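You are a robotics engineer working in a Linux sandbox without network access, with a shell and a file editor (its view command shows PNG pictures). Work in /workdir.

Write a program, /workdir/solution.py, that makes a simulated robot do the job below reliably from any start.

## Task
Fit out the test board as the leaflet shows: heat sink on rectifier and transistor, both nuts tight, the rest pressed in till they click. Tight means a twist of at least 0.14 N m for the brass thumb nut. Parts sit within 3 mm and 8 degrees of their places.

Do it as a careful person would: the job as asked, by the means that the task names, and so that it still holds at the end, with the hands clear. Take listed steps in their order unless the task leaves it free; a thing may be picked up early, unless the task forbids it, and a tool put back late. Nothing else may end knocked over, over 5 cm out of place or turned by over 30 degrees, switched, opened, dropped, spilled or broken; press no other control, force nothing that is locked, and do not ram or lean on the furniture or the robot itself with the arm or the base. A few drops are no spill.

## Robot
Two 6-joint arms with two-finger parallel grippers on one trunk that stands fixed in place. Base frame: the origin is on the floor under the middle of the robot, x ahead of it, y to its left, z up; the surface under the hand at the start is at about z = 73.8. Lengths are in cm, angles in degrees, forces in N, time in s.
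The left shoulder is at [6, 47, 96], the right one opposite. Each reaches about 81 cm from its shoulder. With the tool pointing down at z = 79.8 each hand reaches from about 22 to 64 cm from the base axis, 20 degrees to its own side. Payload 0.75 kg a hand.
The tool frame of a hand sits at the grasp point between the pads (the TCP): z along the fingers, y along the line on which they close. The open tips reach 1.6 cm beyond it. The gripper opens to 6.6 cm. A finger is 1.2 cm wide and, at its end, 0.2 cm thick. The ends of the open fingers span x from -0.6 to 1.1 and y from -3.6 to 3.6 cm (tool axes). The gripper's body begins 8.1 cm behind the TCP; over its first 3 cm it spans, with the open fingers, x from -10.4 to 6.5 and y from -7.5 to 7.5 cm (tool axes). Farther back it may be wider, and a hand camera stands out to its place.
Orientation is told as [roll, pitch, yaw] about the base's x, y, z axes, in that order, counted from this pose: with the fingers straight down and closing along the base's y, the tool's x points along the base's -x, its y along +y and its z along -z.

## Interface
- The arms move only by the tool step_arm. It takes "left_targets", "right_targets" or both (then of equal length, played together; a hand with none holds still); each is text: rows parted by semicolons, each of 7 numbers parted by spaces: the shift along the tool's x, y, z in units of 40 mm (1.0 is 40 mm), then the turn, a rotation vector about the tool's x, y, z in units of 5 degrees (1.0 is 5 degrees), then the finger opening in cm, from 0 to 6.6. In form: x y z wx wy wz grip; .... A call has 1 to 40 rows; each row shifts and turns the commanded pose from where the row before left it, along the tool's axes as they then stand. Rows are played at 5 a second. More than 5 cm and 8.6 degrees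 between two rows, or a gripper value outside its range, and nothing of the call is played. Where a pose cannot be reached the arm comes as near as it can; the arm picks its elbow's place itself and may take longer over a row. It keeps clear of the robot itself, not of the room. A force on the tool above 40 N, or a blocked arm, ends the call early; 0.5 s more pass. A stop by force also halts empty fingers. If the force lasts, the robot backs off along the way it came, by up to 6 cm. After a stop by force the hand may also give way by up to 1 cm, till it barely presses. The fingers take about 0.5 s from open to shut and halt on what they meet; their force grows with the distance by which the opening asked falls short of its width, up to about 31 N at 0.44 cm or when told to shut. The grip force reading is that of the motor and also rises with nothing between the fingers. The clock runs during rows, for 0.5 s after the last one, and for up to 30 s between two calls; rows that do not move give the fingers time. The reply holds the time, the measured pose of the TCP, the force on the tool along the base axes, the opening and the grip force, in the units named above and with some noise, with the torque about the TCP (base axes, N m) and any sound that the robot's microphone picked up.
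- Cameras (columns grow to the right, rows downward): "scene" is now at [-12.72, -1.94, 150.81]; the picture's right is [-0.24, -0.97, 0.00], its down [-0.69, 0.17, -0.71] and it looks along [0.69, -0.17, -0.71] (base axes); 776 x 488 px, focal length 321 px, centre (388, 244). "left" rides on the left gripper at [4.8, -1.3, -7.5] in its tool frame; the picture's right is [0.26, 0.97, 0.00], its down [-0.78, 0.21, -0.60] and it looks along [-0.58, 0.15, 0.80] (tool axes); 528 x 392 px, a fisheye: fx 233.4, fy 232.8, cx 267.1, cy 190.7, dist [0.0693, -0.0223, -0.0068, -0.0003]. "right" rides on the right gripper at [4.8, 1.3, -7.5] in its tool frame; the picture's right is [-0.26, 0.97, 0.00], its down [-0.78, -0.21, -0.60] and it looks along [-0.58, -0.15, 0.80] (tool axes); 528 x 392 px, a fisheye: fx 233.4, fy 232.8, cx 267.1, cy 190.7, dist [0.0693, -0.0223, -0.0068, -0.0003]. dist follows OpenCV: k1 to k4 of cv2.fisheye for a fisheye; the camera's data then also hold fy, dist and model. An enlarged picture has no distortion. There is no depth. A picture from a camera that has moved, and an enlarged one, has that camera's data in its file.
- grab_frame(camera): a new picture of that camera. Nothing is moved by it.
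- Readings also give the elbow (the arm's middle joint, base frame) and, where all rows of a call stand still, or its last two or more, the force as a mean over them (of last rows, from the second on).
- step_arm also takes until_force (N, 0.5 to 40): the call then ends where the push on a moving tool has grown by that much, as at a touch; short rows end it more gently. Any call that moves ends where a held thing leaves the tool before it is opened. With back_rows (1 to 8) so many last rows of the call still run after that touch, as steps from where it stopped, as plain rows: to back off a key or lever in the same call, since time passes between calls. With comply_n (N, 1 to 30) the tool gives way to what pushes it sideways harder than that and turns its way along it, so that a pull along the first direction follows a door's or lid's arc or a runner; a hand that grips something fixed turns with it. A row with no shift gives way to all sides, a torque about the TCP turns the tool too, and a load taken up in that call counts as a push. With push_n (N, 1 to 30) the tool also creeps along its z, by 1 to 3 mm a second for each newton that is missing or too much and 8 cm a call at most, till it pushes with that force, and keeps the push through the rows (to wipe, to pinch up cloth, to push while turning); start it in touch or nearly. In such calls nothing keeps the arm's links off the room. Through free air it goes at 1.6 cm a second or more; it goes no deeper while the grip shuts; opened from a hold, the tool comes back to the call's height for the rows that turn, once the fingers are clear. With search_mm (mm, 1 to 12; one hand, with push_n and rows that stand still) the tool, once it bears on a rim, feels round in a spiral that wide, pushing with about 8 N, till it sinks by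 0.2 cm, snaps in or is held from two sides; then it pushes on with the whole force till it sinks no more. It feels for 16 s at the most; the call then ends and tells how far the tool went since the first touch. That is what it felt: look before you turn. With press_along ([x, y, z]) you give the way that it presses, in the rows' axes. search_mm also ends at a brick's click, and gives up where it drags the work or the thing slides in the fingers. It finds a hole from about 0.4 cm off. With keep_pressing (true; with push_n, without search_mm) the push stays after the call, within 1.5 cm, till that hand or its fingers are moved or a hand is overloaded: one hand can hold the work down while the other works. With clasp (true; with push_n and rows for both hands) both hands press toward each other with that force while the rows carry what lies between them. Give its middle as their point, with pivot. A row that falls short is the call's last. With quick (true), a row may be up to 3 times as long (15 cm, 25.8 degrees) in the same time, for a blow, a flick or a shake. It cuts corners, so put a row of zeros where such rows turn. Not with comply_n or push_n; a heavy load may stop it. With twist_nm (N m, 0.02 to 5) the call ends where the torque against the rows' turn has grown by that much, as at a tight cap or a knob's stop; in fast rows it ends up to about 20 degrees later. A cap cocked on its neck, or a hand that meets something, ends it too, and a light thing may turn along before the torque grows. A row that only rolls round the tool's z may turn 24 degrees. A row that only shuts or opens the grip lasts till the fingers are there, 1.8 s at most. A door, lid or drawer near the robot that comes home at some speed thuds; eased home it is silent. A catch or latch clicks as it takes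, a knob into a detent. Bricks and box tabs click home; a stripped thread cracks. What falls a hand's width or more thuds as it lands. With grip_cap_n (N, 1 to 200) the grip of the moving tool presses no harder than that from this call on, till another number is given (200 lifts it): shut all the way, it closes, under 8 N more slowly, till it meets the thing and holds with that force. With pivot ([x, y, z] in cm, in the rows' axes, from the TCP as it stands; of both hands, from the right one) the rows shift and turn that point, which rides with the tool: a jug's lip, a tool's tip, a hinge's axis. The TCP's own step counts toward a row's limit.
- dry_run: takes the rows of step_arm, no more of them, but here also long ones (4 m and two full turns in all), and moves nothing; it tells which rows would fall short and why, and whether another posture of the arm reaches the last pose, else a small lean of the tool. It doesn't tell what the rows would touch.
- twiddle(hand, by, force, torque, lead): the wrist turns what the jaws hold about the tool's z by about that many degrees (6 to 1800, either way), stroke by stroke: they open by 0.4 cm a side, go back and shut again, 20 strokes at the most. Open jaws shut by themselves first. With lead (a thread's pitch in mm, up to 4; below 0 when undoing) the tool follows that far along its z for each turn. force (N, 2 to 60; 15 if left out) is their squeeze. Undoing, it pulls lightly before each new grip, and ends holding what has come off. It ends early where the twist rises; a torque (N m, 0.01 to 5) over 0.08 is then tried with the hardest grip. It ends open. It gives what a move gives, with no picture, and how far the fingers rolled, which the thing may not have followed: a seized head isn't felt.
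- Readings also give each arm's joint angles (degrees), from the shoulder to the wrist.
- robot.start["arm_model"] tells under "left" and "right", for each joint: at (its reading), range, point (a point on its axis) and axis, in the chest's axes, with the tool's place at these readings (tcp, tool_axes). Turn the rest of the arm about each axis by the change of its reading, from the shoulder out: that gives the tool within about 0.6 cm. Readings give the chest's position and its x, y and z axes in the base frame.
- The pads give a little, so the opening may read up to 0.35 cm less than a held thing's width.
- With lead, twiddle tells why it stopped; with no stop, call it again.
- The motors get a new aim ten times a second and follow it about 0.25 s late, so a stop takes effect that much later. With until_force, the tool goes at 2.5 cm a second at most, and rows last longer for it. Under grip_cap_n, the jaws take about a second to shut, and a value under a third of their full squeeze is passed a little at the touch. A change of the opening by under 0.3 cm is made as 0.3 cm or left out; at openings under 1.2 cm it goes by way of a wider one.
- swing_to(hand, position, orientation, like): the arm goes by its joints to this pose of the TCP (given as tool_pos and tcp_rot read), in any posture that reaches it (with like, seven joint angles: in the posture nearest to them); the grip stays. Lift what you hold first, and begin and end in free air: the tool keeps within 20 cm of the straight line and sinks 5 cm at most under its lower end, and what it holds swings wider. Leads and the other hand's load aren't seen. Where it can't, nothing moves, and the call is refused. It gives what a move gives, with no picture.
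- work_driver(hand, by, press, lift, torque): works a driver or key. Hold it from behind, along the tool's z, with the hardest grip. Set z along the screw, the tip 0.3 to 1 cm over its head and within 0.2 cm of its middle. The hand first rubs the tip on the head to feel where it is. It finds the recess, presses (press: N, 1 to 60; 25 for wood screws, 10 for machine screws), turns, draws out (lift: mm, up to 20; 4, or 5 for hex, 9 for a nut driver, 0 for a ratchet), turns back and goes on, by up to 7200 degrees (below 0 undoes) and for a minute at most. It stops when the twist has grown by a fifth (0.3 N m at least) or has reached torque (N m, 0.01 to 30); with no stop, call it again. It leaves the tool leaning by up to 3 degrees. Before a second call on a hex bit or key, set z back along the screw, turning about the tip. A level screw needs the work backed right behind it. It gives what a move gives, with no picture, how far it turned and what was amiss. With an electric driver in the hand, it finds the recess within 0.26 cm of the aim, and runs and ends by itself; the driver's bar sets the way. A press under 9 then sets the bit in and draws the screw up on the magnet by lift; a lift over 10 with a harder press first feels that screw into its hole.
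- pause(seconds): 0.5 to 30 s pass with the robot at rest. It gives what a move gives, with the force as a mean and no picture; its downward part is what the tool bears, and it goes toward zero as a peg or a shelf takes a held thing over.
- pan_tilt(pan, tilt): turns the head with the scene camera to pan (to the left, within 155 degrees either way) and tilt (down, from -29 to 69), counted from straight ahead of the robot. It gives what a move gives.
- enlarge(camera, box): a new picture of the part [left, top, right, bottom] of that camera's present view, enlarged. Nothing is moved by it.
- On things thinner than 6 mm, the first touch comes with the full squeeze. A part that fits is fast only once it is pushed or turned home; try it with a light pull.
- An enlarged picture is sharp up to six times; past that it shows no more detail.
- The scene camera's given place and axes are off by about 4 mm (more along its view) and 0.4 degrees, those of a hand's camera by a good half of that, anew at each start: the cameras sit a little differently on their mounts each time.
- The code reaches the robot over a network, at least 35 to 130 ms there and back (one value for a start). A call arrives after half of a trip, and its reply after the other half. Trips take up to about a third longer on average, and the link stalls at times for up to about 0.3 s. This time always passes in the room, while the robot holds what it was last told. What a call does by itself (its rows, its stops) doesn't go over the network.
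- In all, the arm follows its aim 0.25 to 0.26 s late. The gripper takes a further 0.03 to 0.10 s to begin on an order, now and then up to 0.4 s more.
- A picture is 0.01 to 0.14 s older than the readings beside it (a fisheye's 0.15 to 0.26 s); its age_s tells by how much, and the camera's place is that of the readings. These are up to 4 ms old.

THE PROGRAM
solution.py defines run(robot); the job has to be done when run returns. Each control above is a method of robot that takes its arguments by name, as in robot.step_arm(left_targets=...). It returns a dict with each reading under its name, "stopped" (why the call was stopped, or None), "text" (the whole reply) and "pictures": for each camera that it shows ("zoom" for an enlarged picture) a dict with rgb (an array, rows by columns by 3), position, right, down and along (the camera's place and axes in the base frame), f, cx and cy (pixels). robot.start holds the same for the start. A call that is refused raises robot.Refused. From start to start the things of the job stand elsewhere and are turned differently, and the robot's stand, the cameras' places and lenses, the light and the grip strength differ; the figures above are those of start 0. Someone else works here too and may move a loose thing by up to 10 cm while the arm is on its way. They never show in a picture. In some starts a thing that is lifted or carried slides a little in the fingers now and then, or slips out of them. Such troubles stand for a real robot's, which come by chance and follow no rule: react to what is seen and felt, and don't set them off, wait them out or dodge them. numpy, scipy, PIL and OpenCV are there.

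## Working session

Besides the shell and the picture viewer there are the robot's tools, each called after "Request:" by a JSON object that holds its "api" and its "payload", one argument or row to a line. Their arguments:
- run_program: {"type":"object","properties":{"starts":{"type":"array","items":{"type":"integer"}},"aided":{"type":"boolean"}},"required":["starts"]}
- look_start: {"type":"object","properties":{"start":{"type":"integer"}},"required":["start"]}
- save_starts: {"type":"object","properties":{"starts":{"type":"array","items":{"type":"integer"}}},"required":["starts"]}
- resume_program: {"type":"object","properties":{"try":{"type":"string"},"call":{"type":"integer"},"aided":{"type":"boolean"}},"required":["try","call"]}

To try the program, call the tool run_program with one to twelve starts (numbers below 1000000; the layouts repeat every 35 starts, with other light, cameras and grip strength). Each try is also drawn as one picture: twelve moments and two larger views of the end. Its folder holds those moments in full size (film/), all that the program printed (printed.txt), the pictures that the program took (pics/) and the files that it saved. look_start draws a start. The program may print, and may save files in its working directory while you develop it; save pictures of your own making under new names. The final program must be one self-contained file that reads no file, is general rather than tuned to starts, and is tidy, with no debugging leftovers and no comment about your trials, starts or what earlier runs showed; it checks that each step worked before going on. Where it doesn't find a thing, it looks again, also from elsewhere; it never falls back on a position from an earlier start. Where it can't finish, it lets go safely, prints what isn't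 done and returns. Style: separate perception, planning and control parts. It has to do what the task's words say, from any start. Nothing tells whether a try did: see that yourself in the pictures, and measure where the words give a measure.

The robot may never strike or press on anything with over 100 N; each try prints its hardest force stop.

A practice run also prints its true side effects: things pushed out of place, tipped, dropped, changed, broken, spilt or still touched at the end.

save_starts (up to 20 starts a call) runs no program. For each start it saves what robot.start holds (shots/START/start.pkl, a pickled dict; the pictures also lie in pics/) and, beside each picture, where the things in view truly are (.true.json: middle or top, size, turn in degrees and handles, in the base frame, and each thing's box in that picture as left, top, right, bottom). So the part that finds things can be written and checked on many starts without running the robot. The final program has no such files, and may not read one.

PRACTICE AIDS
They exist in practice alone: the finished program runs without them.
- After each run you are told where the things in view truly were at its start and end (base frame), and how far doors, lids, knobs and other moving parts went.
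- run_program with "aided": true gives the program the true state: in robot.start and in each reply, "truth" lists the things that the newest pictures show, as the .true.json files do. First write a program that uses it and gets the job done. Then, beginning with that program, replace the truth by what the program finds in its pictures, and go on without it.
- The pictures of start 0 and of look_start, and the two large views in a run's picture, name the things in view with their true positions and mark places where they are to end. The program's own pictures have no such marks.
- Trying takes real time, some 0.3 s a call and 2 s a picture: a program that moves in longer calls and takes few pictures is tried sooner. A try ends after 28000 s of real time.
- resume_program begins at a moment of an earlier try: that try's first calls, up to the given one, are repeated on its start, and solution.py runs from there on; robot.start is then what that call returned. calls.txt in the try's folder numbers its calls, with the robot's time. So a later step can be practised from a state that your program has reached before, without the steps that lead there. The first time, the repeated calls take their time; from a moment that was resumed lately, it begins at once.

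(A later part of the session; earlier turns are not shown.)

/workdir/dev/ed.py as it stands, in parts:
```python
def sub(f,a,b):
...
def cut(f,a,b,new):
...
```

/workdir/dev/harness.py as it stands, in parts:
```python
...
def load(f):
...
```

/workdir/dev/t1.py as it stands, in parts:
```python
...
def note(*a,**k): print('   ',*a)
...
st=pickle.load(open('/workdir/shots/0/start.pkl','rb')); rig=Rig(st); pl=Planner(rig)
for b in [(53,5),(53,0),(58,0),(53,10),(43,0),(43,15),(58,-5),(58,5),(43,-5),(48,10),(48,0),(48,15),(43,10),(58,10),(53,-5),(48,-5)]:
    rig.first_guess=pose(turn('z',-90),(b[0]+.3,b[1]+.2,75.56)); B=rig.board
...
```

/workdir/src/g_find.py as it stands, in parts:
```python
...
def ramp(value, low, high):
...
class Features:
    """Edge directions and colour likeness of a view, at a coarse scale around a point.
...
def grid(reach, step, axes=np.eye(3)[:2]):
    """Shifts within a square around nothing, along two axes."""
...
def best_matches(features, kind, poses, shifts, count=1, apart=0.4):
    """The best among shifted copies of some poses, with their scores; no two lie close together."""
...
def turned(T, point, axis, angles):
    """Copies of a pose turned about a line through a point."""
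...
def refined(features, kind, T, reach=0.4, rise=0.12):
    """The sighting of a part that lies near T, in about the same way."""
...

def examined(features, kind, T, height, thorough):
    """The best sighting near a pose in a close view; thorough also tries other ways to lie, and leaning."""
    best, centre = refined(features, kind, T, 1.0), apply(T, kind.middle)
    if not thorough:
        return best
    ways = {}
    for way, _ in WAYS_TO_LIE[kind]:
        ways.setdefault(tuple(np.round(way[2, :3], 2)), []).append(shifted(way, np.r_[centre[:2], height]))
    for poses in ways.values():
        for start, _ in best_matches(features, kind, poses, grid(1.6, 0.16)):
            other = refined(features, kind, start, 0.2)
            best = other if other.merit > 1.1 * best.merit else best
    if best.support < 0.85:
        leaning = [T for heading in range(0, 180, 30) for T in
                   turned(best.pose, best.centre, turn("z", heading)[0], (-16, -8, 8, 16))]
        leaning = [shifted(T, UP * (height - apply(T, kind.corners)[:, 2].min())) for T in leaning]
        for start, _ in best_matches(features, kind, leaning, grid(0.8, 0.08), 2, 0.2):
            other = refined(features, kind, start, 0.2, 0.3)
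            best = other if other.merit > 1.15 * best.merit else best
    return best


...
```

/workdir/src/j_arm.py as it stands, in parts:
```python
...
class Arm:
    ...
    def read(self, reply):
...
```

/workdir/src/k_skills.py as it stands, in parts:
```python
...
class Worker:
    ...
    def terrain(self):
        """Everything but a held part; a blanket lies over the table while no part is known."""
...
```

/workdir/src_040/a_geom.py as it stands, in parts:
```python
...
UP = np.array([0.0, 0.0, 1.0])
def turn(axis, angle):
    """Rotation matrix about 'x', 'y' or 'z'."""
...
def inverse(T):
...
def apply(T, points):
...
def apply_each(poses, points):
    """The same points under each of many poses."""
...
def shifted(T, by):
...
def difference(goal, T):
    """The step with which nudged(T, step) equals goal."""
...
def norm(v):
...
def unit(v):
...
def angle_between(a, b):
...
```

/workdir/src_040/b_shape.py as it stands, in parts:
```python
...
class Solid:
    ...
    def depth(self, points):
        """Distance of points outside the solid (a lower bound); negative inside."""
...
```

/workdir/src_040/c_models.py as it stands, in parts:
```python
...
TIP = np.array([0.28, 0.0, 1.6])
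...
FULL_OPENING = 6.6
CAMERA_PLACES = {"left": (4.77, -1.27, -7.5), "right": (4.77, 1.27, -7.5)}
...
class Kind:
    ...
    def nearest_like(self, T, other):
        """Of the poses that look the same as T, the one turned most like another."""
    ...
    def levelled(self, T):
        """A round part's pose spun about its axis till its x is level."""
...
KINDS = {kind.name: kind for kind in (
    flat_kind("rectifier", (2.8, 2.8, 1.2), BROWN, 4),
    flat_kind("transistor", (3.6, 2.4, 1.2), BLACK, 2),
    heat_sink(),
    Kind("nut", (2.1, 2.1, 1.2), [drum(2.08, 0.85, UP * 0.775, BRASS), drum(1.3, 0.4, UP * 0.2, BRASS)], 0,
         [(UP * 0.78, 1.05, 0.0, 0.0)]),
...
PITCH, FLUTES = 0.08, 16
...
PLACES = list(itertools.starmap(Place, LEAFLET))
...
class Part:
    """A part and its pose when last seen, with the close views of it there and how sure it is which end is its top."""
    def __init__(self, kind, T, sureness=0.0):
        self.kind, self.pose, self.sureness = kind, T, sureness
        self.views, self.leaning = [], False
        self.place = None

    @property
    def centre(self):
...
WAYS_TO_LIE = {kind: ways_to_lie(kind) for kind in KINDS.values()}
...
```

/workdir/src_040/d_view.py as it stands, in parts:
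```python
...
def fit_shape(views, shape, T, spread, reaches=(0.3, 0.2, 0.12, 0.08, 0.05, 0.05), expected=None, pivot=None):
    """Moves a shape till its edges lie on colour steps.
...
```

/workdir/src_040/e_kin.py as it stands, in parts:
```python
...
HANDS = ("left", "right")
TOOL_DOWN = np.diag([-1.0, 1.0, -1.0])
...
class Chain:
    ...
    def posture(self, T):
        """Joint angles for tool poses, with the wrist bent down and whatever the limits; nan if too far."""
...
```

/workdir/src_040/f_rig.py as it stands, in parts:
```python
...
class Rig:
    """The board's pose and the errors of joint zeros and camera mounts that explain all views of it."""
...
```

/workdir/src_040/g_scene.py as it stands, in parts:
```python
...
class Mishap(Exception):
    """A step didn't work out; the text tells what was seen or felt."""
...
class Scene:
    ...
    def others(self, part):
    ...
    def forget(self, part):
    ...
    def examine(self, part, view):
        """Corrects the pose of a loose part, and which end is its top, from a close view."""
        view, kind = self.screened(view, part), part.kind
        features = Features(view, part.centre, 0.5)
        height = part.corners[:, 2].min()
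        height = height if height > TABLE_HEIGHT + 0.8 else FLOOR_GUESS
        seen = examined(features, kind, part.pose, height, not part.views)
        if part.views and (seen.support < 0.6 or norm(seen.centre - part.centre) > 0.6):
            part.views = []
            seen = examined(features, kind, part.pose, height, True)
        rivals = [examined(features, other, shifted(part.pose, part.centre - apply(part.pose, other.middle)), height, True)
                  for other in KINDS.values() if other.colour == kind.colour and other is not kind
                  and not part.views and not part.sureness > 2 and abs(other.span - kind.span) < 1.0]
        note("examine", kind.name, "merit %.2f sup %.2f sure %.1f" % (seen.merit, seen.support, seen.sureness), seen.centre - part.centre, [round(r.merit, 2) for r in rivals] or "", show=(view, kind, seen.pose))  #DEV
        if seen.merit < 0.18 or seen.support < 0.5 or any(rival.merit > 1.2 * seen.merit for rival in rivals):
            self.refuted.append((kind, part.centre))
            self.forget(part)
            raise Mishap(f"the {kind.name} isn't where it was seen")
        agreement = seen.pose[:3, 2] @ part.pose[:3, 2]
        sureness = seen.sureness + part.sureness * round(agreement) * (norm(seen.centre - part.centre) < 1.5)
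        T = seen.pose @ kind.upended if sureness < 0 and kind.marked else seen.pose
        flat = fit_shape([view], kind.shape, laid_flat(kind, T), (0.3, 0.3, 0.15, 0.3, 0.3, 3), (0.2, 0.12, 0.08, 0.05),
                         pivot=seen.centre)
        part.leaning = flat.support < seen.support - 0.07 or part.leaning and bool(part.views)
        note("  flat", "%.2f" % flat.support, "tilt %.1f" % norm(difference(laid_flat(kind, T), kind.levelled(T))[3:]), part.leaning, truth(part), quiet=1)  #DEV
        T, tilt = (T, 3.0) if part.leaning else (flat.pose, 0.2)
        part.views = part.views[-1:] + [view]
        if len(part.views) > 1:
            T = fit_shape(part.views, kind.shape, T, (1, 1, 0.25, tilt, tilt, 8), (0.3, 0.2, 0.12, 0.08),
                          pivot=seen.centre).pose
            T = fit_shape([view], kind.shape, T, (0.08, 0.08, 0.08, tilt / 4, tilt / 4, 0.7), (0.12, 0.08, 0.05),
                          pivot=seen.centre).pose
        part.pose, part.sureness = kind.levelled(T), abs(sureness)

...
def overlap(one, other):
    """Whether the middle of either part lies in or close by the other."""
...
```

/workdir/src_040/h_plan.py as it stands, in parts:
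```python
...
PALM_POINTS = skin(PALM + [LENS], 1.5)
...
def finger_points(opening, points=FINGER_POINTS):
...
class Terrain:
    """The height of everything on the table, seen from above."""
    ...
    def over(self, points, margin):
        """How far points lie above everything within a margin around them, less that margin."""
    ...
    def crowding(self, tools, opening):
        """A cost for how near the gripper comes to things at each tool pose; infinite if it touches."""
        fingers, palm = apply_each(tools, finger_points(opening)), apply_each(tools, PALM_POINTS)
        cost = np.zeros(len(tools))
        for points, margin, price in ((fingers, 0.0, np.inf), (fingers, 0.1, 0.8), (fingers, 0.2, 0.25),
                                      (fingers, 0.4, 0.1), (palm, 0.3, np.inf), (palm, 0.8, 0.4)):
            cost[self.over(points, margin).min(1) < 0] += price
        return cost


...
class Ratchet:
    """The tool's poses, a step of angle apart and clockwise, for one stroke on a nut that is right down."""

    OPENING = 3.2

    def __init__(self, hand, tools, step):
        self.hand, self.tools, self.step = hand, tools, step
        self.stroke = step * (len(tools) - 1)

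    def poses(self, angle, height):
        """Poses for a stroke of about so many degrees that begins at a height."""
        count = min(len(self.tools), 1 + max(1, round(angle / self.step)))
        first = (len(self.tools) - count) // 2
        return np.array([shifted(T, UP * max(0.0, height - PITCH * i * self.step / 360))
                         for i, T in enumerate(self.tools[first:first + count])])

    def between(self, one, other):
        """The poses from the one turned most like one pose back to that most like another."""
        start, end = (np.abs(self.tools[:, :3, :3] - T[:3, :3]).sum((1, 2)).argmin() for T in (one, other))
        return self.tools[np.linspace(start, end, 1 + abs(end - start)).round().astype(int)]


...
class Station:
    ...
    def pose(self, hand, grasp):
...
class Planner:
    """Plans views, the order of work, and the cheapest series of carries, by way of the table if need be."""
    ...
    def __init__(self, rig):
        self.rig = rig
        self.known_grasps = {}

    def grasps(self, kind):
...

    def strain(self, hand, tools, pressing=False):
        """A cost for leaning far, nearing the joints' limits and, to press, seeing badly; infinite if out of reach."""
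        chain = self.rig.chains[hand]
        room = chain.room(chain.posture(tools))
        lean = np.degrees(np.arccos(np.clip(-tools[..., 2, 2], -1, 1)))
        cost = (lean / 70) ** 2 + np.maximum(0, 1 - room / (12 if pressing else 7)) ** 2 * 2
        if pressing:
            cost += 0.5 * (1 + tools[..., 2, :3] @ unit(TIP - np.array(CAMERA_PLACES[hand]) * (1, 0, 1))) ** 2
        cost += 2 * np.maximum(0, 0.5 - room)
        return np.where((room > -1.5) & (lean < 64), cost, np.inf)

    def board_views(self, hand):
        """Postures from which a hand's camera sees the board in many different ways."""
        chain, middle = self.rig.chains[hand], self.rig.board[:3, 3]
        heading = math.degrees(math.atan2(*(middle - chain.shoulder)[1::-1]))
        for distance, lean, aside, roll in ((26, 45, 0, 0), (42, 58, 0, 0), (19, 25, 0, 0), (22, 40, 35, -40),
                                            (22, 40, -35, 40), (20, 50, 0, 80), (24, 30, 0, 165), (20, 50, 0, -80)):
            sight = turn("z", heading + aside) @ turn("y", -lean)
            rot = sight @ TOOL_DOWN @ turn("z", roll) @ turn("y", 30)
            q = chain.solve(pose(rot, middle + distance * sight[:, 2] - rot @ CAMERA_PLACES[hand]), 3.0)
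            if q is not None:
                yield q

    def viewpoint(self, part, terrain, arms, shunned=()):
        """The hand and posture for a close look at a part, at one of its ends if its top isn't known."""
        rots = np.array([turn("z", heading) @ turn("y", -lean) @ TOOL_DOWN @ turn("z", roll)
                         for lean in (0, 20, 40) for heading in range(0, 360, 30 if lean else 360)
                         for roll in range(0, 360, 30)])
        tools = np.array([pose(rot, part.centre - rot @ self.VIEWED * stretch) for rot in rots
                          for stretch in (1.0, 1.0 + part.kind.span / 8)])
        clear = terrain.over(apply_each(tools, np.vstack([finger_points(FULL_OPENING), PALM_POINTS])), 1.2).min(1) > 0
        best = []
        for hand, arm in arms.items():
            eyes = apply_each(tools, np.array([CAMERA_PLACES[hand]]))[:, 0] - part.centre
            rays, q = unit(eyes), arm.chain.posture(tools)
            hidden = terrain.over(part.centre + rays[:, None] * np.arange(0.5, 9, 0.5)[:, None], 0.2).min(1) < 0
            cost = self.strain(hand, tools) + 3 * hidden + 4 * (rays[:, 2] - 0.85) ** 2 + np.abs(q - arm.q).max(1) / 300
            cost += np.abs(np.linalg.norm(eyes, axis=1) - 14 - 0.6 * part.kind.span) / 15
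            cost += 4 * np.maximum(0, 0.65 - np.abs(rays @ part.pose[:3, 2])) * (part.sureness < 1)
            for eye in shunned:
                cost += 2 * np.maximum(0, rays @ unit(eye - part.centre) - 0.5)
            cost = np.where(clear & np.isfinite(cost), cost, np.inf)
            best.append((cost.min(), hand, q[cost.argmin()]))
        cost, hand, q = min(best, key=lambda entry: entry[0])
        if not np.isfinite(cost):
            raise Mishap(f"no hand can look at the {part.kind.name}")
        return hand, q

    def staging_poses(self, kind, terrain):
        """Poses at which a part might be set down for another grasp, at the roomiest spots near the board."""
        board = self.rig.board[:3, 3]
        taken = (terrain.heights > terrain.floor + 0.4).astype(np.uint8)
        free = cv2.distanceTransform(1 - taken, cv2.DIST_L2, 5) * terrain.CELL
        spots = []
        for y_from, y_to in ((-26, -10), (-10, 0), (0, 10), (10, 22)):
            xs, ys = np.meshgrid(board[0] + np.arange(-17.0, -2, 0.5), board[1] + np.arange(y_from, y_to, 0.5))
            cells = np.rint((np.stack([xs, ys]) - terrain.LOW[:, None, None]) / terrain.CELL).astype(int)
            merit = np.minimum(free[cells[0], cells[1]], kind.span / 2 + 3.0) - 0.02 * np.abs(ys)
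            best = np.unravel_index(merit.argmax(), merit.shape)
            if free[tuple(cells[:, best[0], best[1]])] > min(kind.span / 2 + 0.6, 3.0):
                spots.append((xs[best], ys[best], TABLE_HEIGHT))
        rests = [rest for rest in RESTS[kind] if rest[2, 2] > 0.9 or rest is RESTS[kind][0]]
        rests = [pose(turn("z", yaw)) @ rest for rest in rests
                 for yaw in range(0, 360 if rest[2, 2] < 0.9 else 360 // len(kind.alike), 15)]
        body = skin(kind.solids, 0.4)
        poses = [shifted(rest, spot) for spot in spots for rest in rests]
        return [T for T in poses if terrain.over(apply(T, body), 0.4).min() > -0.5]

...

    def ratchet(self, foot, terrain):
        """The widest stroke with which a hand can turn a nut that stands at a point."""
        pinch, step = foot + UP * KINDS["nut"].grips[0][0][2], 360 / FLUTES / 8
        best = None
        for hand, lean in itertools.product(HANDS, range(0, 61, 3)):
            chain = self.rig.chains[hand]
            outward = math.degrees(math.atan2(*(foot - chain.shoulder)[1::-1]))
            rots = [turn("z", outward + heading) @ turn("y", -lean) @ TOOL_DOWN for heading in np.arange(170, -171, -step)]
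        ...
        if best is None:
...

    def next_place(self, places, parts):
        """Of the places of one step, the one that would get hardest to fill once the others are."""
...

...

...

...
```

View /workdir/pics/m.png

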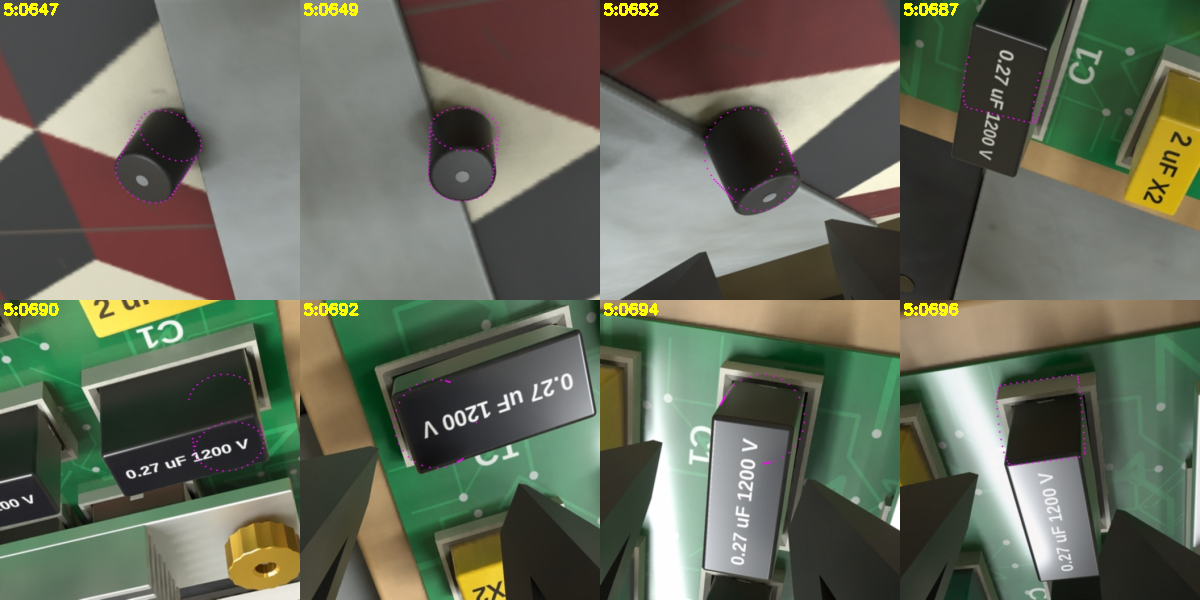

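```bash
cd /workdir && cat > /tmp/e1.py <<'EOF'
exec(open('/workdir/dev/ed.py').read())
# ---------------- finding
cut('g_find.py','def examined(',None,'''def other_ways(features, kind, centre, height):
    """Sightings of a part near a point for each way in which it may lie: flat or, if none fits well, leaning."""
    ways = {}
    for way, _ in WAYS_TO_LIE[kind]:
        ways.setdefault(tuple(np.round(way[2, :3], 2)), []).append(shifted(way, np.r_[centre[:2], height]))
    flat = [refined(features, kind, start, 0.2) for poses in ways.values()
            for start, _ in best_matches(features, kind, poses, grid(1.6, 0.16))]
    flat, leaning = sorted(flat, key=lambda sighting: -sighting.merit), []
    for sighting in flat[:3] if flat and flat[0].support < 0.88 else ():
        poses = [T for heading in range(0, 180, 30) for T in
                 turned(sighting.pose, sighting.centre, turn("z", heading)[0], (-16, -8, 8, 16))]
        poses = [shifted(T, UP * (height - apply(T, kind.corners)[:, 2].min())) for T in poses]
        leaning += [refined(features, kind, start, 0.2, 0.3)
                    for start, _ in best_matches(features, kind, poses, grid(0.8, 0.08), 2, 0.2)]
    for sighting in flat + leaning:
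        sighting.merit *= 0.9 if sighting in flat else 0.82
    return flat + leaning


def backing(views, sighting):
    """How well earlier views bear out a sighting."""
    fits = [fit_shape([view], sighting.kind.shape, sighting.pose, (0.2, 0.2, 0.2, 1.5, 1.5, 2), pivot=sighting.centre)
            for view in views]
    return sum(fit.support for fit in fits) / max(len(fits), 1)


def found_in_hand(view, kind, grip):
    """The fit of a held part, searched around the pose it had; the view and the poses are told in the tool's frame."""
    best = fit_shape([view], kind.shape, grip, (0.1, 0.06, 0.1, 0.4, 0.7, 0.8), (0.2, 0.12, 0.08, 0.05, 0.05), pivot=TIP)
    if best.support > 0.8:
        return best
    features = Features(view, apply(grip, kind.middle), 0.3)
    poses = turned(grip, TIP, np.eye(3)[1], range(-44, 45, 4))
    starts = best_matches(features, kind, poses, grid(0.9, 0.06, np.eye(3)[[0, 2]]), 3, 0.3)
    fits = [fit_shape([view], kind.shape, start, (0.15, 0.1, 0.15, 0.5, 2.5, 1.0), (0.2, 0.12, 0.08, 0.05, 0.05), pivot=TIP)
            for start in [grip] + [start for start, _ in starts]]

    def merit(fit):
        match = features.match(kind, fit.pose, apply(fit.pose, kind.middle)[None])[0]
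        return match * fit.support * fit.length * (1.0 if fit is best else 0.75)

    return max([best] + fits, key=merit)
''')
cut('g_scene.py','        seen = examined(features, kind, part.pose, height, not part.views)','        agreement = seen.pose','''        options = [refined(features, kind, part.pose, 1.0)]
        if not part.views or options[0].support < 0.8 or norm(options[0].centre - part.centre) > 0.45:
            options += other_ways(features, kind, part.centre, height)
        options = sorted(options, key=lambda sighting: -sighting.merit)[:4]
        seen = max(options, key=lambda sighting: sighting.merit * (1 + 2 * backing(part.views, sighting)))
        if backing(part.views, seen) < 0.5:
            part.views = []
        rivals = [rival for other in KINDS.values() if other.colour == kind.colour and other is not kind
                  and not part.views and not part.sureness > 2 and abs(other.span - kind.span) < 1.0
                  for rival in other_ways(features, other, part.centre, height)]
        note("examine", kind.name, "merit %.2f sup %.2f sure %.1f" % (seen.merit, seen.support, seen.sureness), seen.centre - part.centre, "back %.2f" % backing(part.views, seen), max([round(r.merit, 2) for r in rivals], default=""), show=(view, kind, seen.pose))  #DEV
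        if (seen.merit < 0.17 or seen.support < 0.5 or any(rival.merit > 1.2 * seen.merit for rival in rivals)
                or any(overlap(seen, other) for other in self.others(part) if other.place)):
            self.refuted.append((kind, part.centre))
            self.forget(part)
            raise Mishap(f"the {kind.name} isn't where it was seen")
''')
sub('g_scene.py','part.pose, part.sureness = kind.levelled(T), abs(sureness)','part.pose, part.sureness, part.support = kind.levelled(T), abs(sureness), seen.support')
sub('c_models.py','''        self.views, self.leaning = [], False
        self.place = None
''','''        self.views, self.support, self.leaning = [], 0.0, False
        self.place = None

    @property
    def well_known(self):
        """Whether one view fitted very well or two agreed, and it is clear which end is its top."""
        return len(self.views) > (self.support < 0.85) and self.sureness >= 0.9

    def sits_at(self, T, highest):
        miss = difference(self.kind.nearest_like(self.pose, T), T)
        return norm(miss[:2]) < 0.3 and -0.3 < miss[2] < highest and norm(miss[3:]) < 6
''')
# ---------------- planning
sub('h_plan.py','(palm, 0.3, np.inf), (palm, 0.8, 0.4)):','(palm, 0.3, np.inf), (palm, 0.8, 0.3), (palm, 1.5, 0.2)):')
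sub('h_plan.py','''        self.known_grasps = {}
''','''        self.known_grasps, self.failures = {}, {}
''')
cut('h_plan.py','    def strain(','    def board_views','''    def strain(self, hand, tools, pressing=False):
        """A cost for tool poses, infinite if they are out of reach.

        It grows with leaning, stretching, nearing the joints' limits or a pose where something went wrong
        and, to press, with seeing badly.
        """
        chain = self.rig.chains[hand]
        q = chain.posture(tools)
        room = chain.room(q)
        lean = np.degrees(np.arccos(np.clip(-tools[..., 2, 2], -1, 1)))
        cost = (lean / 70) ** 2 + np.maximum(0, 1 - room / (12 if pressing else 7)) ** 2 * 2
        cost += 2 * np.maximum(0, 0.5 - room) + (np.maximum(0, 48 - q[..., 2]) / 20) ** 2
        if pressing:
            cost += 0.5 * (1 + tools[..., 2, :3] @ unit(TIP - np.array(CAMERA_PLACES[hand]) * (1, 0, 1))) ** 2
        for T in self.failures.get(hand, ()):
            near = np.linalg.norm(tools[..., :3, 3] - T[:3, 3], axis=-1) < 6
            cost += near * ramp((tools[..., :3, :3] * T[:3, :3]).sum((-1, -2)), 2.85, 3.0)
        return np.where((room > -1.5) & (lean < 64) & (q[..., 2] > 26), cost, np.inf)

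''')
cut('h_plan.py','    def viewpoint(','    def staging_poses','''    def viewpoint(self, point, span, terrain, arms, axis=None, shunned=()):
        """The hand and posture for a close look at a thing of some span, along an axis and away from some eyes."""
        rots = np.array([turn("z", heading) @ turn("y", -lean) @ TOOL_DOWN @ turn("z", roll)
                         for lean in (0, 20, 40) for heading in range(0, 360, 30 if lean else 360)
                         for roll in range(0, 360, 30)])
        tools = np.array([pose(rot, point - rot @ self.VIEWED * stretch) for rot in rots for stretch in (1, 1 + span / 8)])
        clear = terrain.over(apply_each(tools, np.vstack([finger_points(FULL_OPENING), PALM_POINTS])), 1.5).min(1) > 0
        best = []
        for hand, arm in arms.items():
            eyes = apply_each(tools, np.array([CAMERA_PLACES[hand]]))[:, 0] - point
            rays, q = unit(eyes), arm.chain.posture(tools)
            hidden = terrain.over(point + rays[:, None] * np.arange(0.5, 9, 0.5)[:, None], 0.2).min(1) < 0
            cost = self.strain(hand, tools) + 3 * hidden + 4 * (rays[:, 2] - 0.85) ** 2 + np.abs(q - arm.q).max(1) / 300
            cost += np.abs(np.linalg.norm(eyes, axis=1) - 14 - 0.6 * span) / 15
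            cost += 0.0 if axis is None else 4 * np.maximum(0, 0.65 - np.abs(rays @ axis))
            for eye in shunned:
                cost += 2 * np.maximum(0, rays @ unit(eye - point) - 0.5)
            cost = np.where(clear & np.isfinite(cost) & (arm.chain.room(q) > 3), cost, np.inf)
            best.append((cost.min(), hand, q[cost.argmin()]))
        cost, hand, q = min(best, key=lambda entry: entry[0])
        if not np.isfinite(cost):
            raise Mishap("no hand can get a close look")
        return hand, q

''')
cut('h_plan.py','    def ratchet(self','    def next_place','''    def ratchets(self, foot, terrain, roll, opening, crowding):
        """All strokes with which a hand, rolled by an angle, can turn a nut that stands at a point, with their merits."""
        pinch, step = foot + UP * (KINDS["nut"].grips[0][0][2] + abs(roll) / 200), 360 / FLUTES / 8
        for hand, lean in itertools.product(HANDS, range(0, 61, 3)):
            chain = self.rig.chains[hand]
            outward = math.degrees(math.atan2(*(foot - chain.shoulder)[1::-1]))
            rots = [turn("z", outward + heading) @ turn("y", -lean) @ TOOL_DOWN @ turn("z", roll)
                    for heading in np.arange(170, -171, -step)]
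            tools = np.array([pose(rot, pinch + 0.2 * rot[:, 2] - rot @ TIP) for rot in rots])
            q = chain.posture(tools)
            pace = np.abs(np.gradient(q, axis=0)).max(1) / step
            good = (chain.room(q) > 0.8) & (pace < 6) & (q[:, 2] > 26)
            good[good] = terrain.crowding(tools[good], opening) < crowding
            for chosen, worth in ((good & (q[:, 2] > 44), 1.0), (good, 0.55)):
                for usable, run in itertools.groupby(range(len(tools)), chosen.__getitem__):
                    run = list(run)
                    if usable and len(run) > 4:
                        merit = worth * min(step * (len(run) - 1), 240.0) - 0.2 * lean - 3 * pace[run].max()
                        yield merit, Ratchet(hand, tools[run], step, opening)

    def ratchet(self, foot, terrain):
        """The best stroke for a nut; where room is scant, the fingers open less and one is raised over its neighbours."""
        found = list(self.ratchets(foot, terrain, 0, 3.2, 0.9))
        for roll, crowding in ((0, 0.9), (8, 0.9), (-8, 0.9), (10, 2.0), (-10, 2.0)):
            if not any(ratchet.stroke > 22 for _, ratchet in found):
                found += self.ratchets(foot, terrain, roll, 2.8, crowding)
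        if not found:
            raise Mishap("no hand can turn the nut")
        best = max(found, key=lambda entry: entry[0])[1]
        note("ratchet", best.hand, best.stroke, best.opening, "lean", round(angle_between(best.tools[0][:3, 2], -UP)), "tilt %.0f" % np.degrees(best.tools[0][2, 1]), "elbow %.0f" % self.rig.chains[best.hand].posture(best.tools)[:, 2].min())  #DEV
        return best

''')
sub('h_plan.py','''    OPENING = 3.2

    def __init__(self, hand, tools, step):
        self.hand, self.tools, self.step = hand, tools, step''','''    def __init__(self, hand, tools, step, opening):
        self.hand, self.tools, self.step, self.opening = hand, tools, step, opening''')
EOF
python3 /tmp/e1.py; sed -i '/^for run,cp in/,/^st=pickle/{/^st=pickle/!d}' dev/t1.py; sed -i 's/(48,-5)\]/(48,-5),(58,15),(53,15)]/' dev/t1.py; time OMP_NUM_THREADS=1 python3 dev/t1.py | paste - - -
```

```text
(53, 5)	    ratchet left 104.0625 3.2 lean 24 tilt 0 elbow 45	    ratchet right 42.1875 3.2 lean 51 tilt 0 elbow 45
(53, 0)	    ratchet left 92.8125 3.2 lean 39 tilt 0 elbow 46	    ratchet right 70.3125 3.2 lean 45 tilt 0 elbow 45
(58, 0)	    ratchet left 70.3125 3.2 lean 48 tilt 0 elbow 47	    ratchet right 30.9375 3.2 lean 51 tilt 0 elbow 45
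(53, 10)	    ratchet left 137.8125 3.2 lean 21 tilt 0 elbow 44	    ratchet left 59.0625 3.2 lean 21 tilt 0 elbow 27
(43, 0)	    ratchet left 340.3125 3.2 lean 0 tilt 0 elbow 44	    ratchet right 118.125 3.2 lean 27 tilt 0 elbow 44
(43, 15)	    ratchet left 340.3125 3.2 lean 0 tilt 0 elbow 82	    ratchet left 340.3125 3.2 lean 0 tilt 0 elbow 58
(58, -5)	    ratchet left 47.8125 3.2 lean 51 tilt 0 elbow 44	    ratchet right 64.6875 3.2 lean 48 tilt 0 elbow 45
(58, 5)	    ratchet left 78.75 3.2 lean 39 tilt 0 elbow 46	    none
(43, -5)	    ratchet left 126.5625 3.2 lean 24 tilt 0 elbow 45	    ratchet right 160.3125 3.2 lean 15 tilt 0 elbow 44
(48, 10)	    ratchet left 340.3125 3.2 lean 0 tilt 0 elbow 55	    ratchet left 104.0625 3.2 lean 21 tilt 0 elbow 44
(48, 0)	    ratchet left 120.9375 3.2 lean 24 tilt 0 elbow 45	    ratchet right 98.4375 3.2 lean 39 tilt 0 elbow 45
(48, 15)	    ratchet left 340.3125 3.2 lean 0 tilt 0 elbow 65	    ratchet left 149.0625 3.2 lean 18 tilt 0 elbow 45
(43, 10)	    ratchet left 340.3125 3.2 lean 0 tilt 0 elbow 73	    ratchet left 160.3125 3.2 lean 12 tilt 0 elbow 44
(58, 10)	    ratchet left 84.375 3.2 lean 33 tilt 0 elbow 45	    ratchet left 36.5625 2.8 lean 39 tilt 6 elbow 45
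(53, -5)	    ratchet left 75.9375 3.2 lean 45 tilt 0 elbow 47	    ratchet right 90.0 3.2 lean 39 tilt 0 elbow 44
(48, -5)	    ratchet left 98.4375 3.2 lean 33 tilt 0 elbow 45	    ratchet right 109.6875 3.2 lean 24 tilt 0 elbow 44
(58, 15)	    ratchet left 98.4375 3.2 lean 24 tilt 0 elbow 45	    ratchet left 22.5 3.2 lean 57 tilt 0 elbow 45
(53, 15)	    ratchet left 171.5625 3.2 lean 6 tilt 0 elbow 44	    ratchet left 81.5625 3.2 lean 21 tilt 0 elbow 44
real	0m15.566s
user	0m14.759s
sys	0m0.486s
```

```bash
cd /workdir && cat > dev/t9.py <<'EOF'
exec(open('/workdir/dev/lib.py').read())
st=pickle.load(open('/workdir/shots/0/start.pkl','rb')); rig=Rig(st); pl=Planner(rig)
for b in [(58,5)]:
    rig.first_guess=pose(turn('z',-90),(b[0]+.3,b[1]+.2,75.56)); B=rig.board
    parts=[Part(p.kind,B@p.pose) for p in PLACES[:4]]
    terrain=Terrain(B,parts); foot=apply(B,PLACES[4].at)
    for hand,off,hh,op,roll in (('left',.2,.83,2.8,10),('left',0.05,.9,2.8,10),('left',0.05,.9,2.8,15),('left',0.05,.9,2.8,20)):
      pinch=foot+UP*hh; print(hand,off,hh,op,roll)
      chain=rig.chains[hand]; outward = math.degrees(math.atan2(*(foot - chain.shoulder)[1::-1]))
      for lean in range(42,58,3):
        hs=np.arange(28,-21,-4)
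        rots=[turn("z", outward + heading) @ turn("y", -lean) @ TOOL_DOWN@turn('z',roll) for heading in hs]
        tools = np.array([pose(rot, pinch + off * rot[:, 2] - rot @ TIP) for rot in rots])
        q=chain.posture(tools); room=chain.room(q)
        f=apply_each(tools, finger_points(op))
        sink=parts[2]; d=sink.kind.solids[1].depth(apply(inverse(sink.pose),f.reshape(-1,3))).reshape(len(hs),-1).min(1)
        print(lean,' '.join('%4.1f/%5.2f'%x for x in zip(room.clip(-9),d)),'%.2f'%(f[...,2].min()-foot[2]))
EOF
OMP_NUM_THREADS=1 python3 dev/t9.py
```

```text
left 0.2 0.83 2.8 10
42 -9.0/ 0.20 -9.0/ 0.14 -4.8/ 0.14 -2.1/ 0.09 -0.4/ 0.06  0.7/ 0.03  1.3/ 0.01  1.5/ 0.01  1.3/ 0.01  0.7/ 0.01 -0.3/ 0.05 -1.9/ 0.09 -4.5/ 0.09 0.21
45 -9.0/ 0.10 -3.7/ 0.08 -0.9/ 0.03  1.0/ 0.03  2.3/-0.01  3.1/-0.01  3.6/-0.03  3.8/-0.05  3.7/-0.05  3.2/-0.03  2.4/-0.01  1.1/-0.01 -0.7/ 0.00 0.19
48 -4.2/-0.01 -0.9/-0.02  1.3/-0.04  2.9/-0.08  4.0/-0.08  4.8/-0.10  5.2/-0.13  5.4/-0.13  5.3/-0.13  4.8/-0.13  4.1/-0.13  3.0/-0.11  1.4/-0.08 0.17
51 -2.0/ 0.04  0.7/-0.14  2.6/-0.14  4.1/-0.14  5.2/-0.20  5.9/-0.20  6.3/-0.20  6.5/-0.20  6.3/-0.21  5.9/-0.21  5.2/-0.20  4.2/-0.20  2.8/-0.20 0.15
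54 -0.7/ 0.07  1.7/-0.13  3.5/-0.26  4.9/-0.26  5.9/-0.26  5.1/-0.30  2.2/-0.32  1.0/-0.32  2.1/-0.32  5.0/-0.32  6.0/-0.32  5.0/-0.31  3.6/-0.26 0.14
57  0.0/ 0.06  2.3/-0.08  4.0/-0.27  5.3/-0.37  6.3/-0.38  2.0/-0.38 -2.1/-0.38 -4.4/-0.40 -2.2/-0.41  1.9/-0.41  6.4/-0.38  5.4/-0.38  4.1/-0.38 0.13
left 0.05 0.9 2.8 10
42 -9.0/ 0.28 -9.0/ 0.20 -3.8/ 0.12 -1.3/ 0.06  0.3/ 0.06  1.3/ 0.06  1.9/ 0.06  2.1/ 0.05  1.9/ 0.06  1.4/ 0.06  0.4/ 0.07 -1.1/ 0.13 -3.5/ 0.19 0.39
45 -8.1/ 0.21 -2.9/ 0.18 -0.2/ 0.10  1.6/ 0.04  2.9/-0.01  3.7/-0.04  4.2/-0.04  4.4/-0.04  4.2/-0.04  3.8/-0.03  3.0/ 0.02  1.7/ 0.08 -0.0/ 0.09 0.36
48 -3.4/ 0.15 -0.3/ 0.09  1.9/ 0.08  3.4/ 0.02  4.5/-0.04  5.3/-0.07  5.8/-0.09  5.9/-0.10  5.8/-0.09  5.4/-0.07  4.6/-0.03  3.5/-0.02  2.0/-0.02 0.34
51 -1.3/ 0.15  1.3/ 0.02  3.2/-0.03  4.6/-0.04  5.7/-0.08  6.4/-0.12  6.8/-0.14  6.4/-0.14  6.9/-0.14  6.4/-0.14  5.7/-0.14  4.7/-0.14  3.3/-0.09 0.32
54 -0.1/ 0.15  2.3/-0.01  4.0/-0.11  5.4/-0.16  6.4/-0.16  5.0/-0.20  2.0/-0.20  0.8/-0.22  2.0/-0.23  4.9/-0.23  6.5/-0.22  5.5/-0.20  4.2/-0.20 0.30
57  0.6/ 0.09  2.8/ 0.02  4.5/-0.19  5.8/-0.23  6.5/-0.29  1.9/-0.29 -2.2/-0.30 -4.6/-0.33 -2.3/-0.33  1.8/-0.33  6.3/-0.33  5.9/-0.33  4.6/-0.29 0.28
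left 0.05 0.9 2.8 15
42 -9.0/ 0.28 -9.0/ 0.21 -3.9/ 0.21 -1.3/ 0.18  0.3/ 0.18  1.3/ 0.18  1.9/ 0.18  2.1/ 0.18  2.0/ 0.18  1.4/ 0.18  0.5/ 0.21 -1.0/ 0.24 -3.4/ 0.32 0.30
45 -8.3/ 0.27 -2.9/ 0.19 -0.2/ 0.12  1.6/ 0.12  2.8/ 0.11  3.7/ 0.09  4.2/ 0.09  4.4/ 0.09  4.2/ 0.10  3.8/ 0.12  3.0/ 0.12  1.8/ 0.18  0.0/ 0.23 0.27
48 -3.5/ 0.26 -0.3/ 0.17  1.8/ 0.10  3.4/ 0.04  4.5/ 0.03  5.3/ 0.03  5.8/ 0.03  5.9/ 0.03  5.8/ 0.03  5.4/ 0.03  4.6/ 0.07  3.6/ 0.13  2.1/ 0.13 0.25
51 -1.4/ 0.14  1.3/ 0.14  3.2/ 0.08  4.6/ 0.02  5.7/-0.03  6.4/-0.06  6.8/-0.06  6.4/-0.06  6.9/-0.06  6.5/-0.03  5.8/ 0.02  4.8/ 0.03  3.4/ 0.03 0.22
54 -0.1/ 0.10  2.2/ 0.03  4.0/ 0.03  5.4/-0.03  6.4/-0.06  5.0/-0.09  2.0/-0.11  0.8/-0.11  1.9/-0.10  4.9/-0.08  6.5/-0.08  5.5/-0.08  4.2/-0.05 0.20
57  0.5/ 0.11  2.8/-0.03  4.5/-0.10  5.8/-0.10  6.5/-0.15  2.0/-0.15 -2.2/-0.18 -4.6/-0.20 -2.3/-0.20  1.8/-0.20  6.3/-0.19  5.9/-0.17  4.6/-0.17 0.17
left 0.05 0.9 2.8 20
42 -9.0/ 0.36 -9.0/ 0.33 -3.9/ 0.31 -1.3/ 0.28  0.3/ 0.26  1.3/ 0.26  1.9/ 0.27  2.1/ 0.29  2.0/ 0.33  1.5/ 0.33  0.5/ 0.34 -1.0/ 0.37 -3.3/ 0.43 0.22
45 -8.5/ 0.28 -3.0/ 0.28 -0.3/ 0.25  1.6/ 0.25  2.8/ 0.23  3.7/ 0.22  4.2/ 0.23  4.4/ 0.24  4.3/ 0.25  3.8/ 0.25  3.0/ 0.28  1.8/ 0.30  0.1/ 0.33 0.19
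48 -3.5/ 0.27 -0.4/ 0.20  1.8/ 0.20  3.4/ 0.17  4.5/ 0.17  5.3/ 0.17  5.8/ 0.17  5.9/ 0.17  5.8/ 0.17  5.4/ 0.18  4.7/ 0.20  3.6/ 0.22  2.1/ 0.25 0.16
51 -1.4/ 0.26  1.2/ 0.17  3.1/ 0.11  4.6/ 0.11  5.6/ 0.11  6.4/ 0.08  6.8/ 0.08  6.4/ 0.08  6.9/ 0.09  6.5/ 0.11  5.8/ 0.12  4.8/ 0.16  3.4/ 0.19 0.13
54 -0.2/ 0.21  2.2/ 0.15  4.0/ 0.09  5.4/ 0.03  6.4/ 0.02  5.0/ 0.02  2.0/ 0.02  0.8/ 0.02  1.9/ 0.02  4.8/ 0.02  6.5/ 0.07  5.5/ 0.09  4.2/ 0.09 0.10
57  0.5/ 0.11  2.7/ 0.10  4.4/ 0.04  5.8/ 0.01  6.5/-0.03  2.0/-0.06 -2.2/-0.07 -4.6/-0.07 -2.3/-0.06  1.8/-0.03  6.3/-0.03  5.9/-0.03  4.7/-0.03 0.07
```

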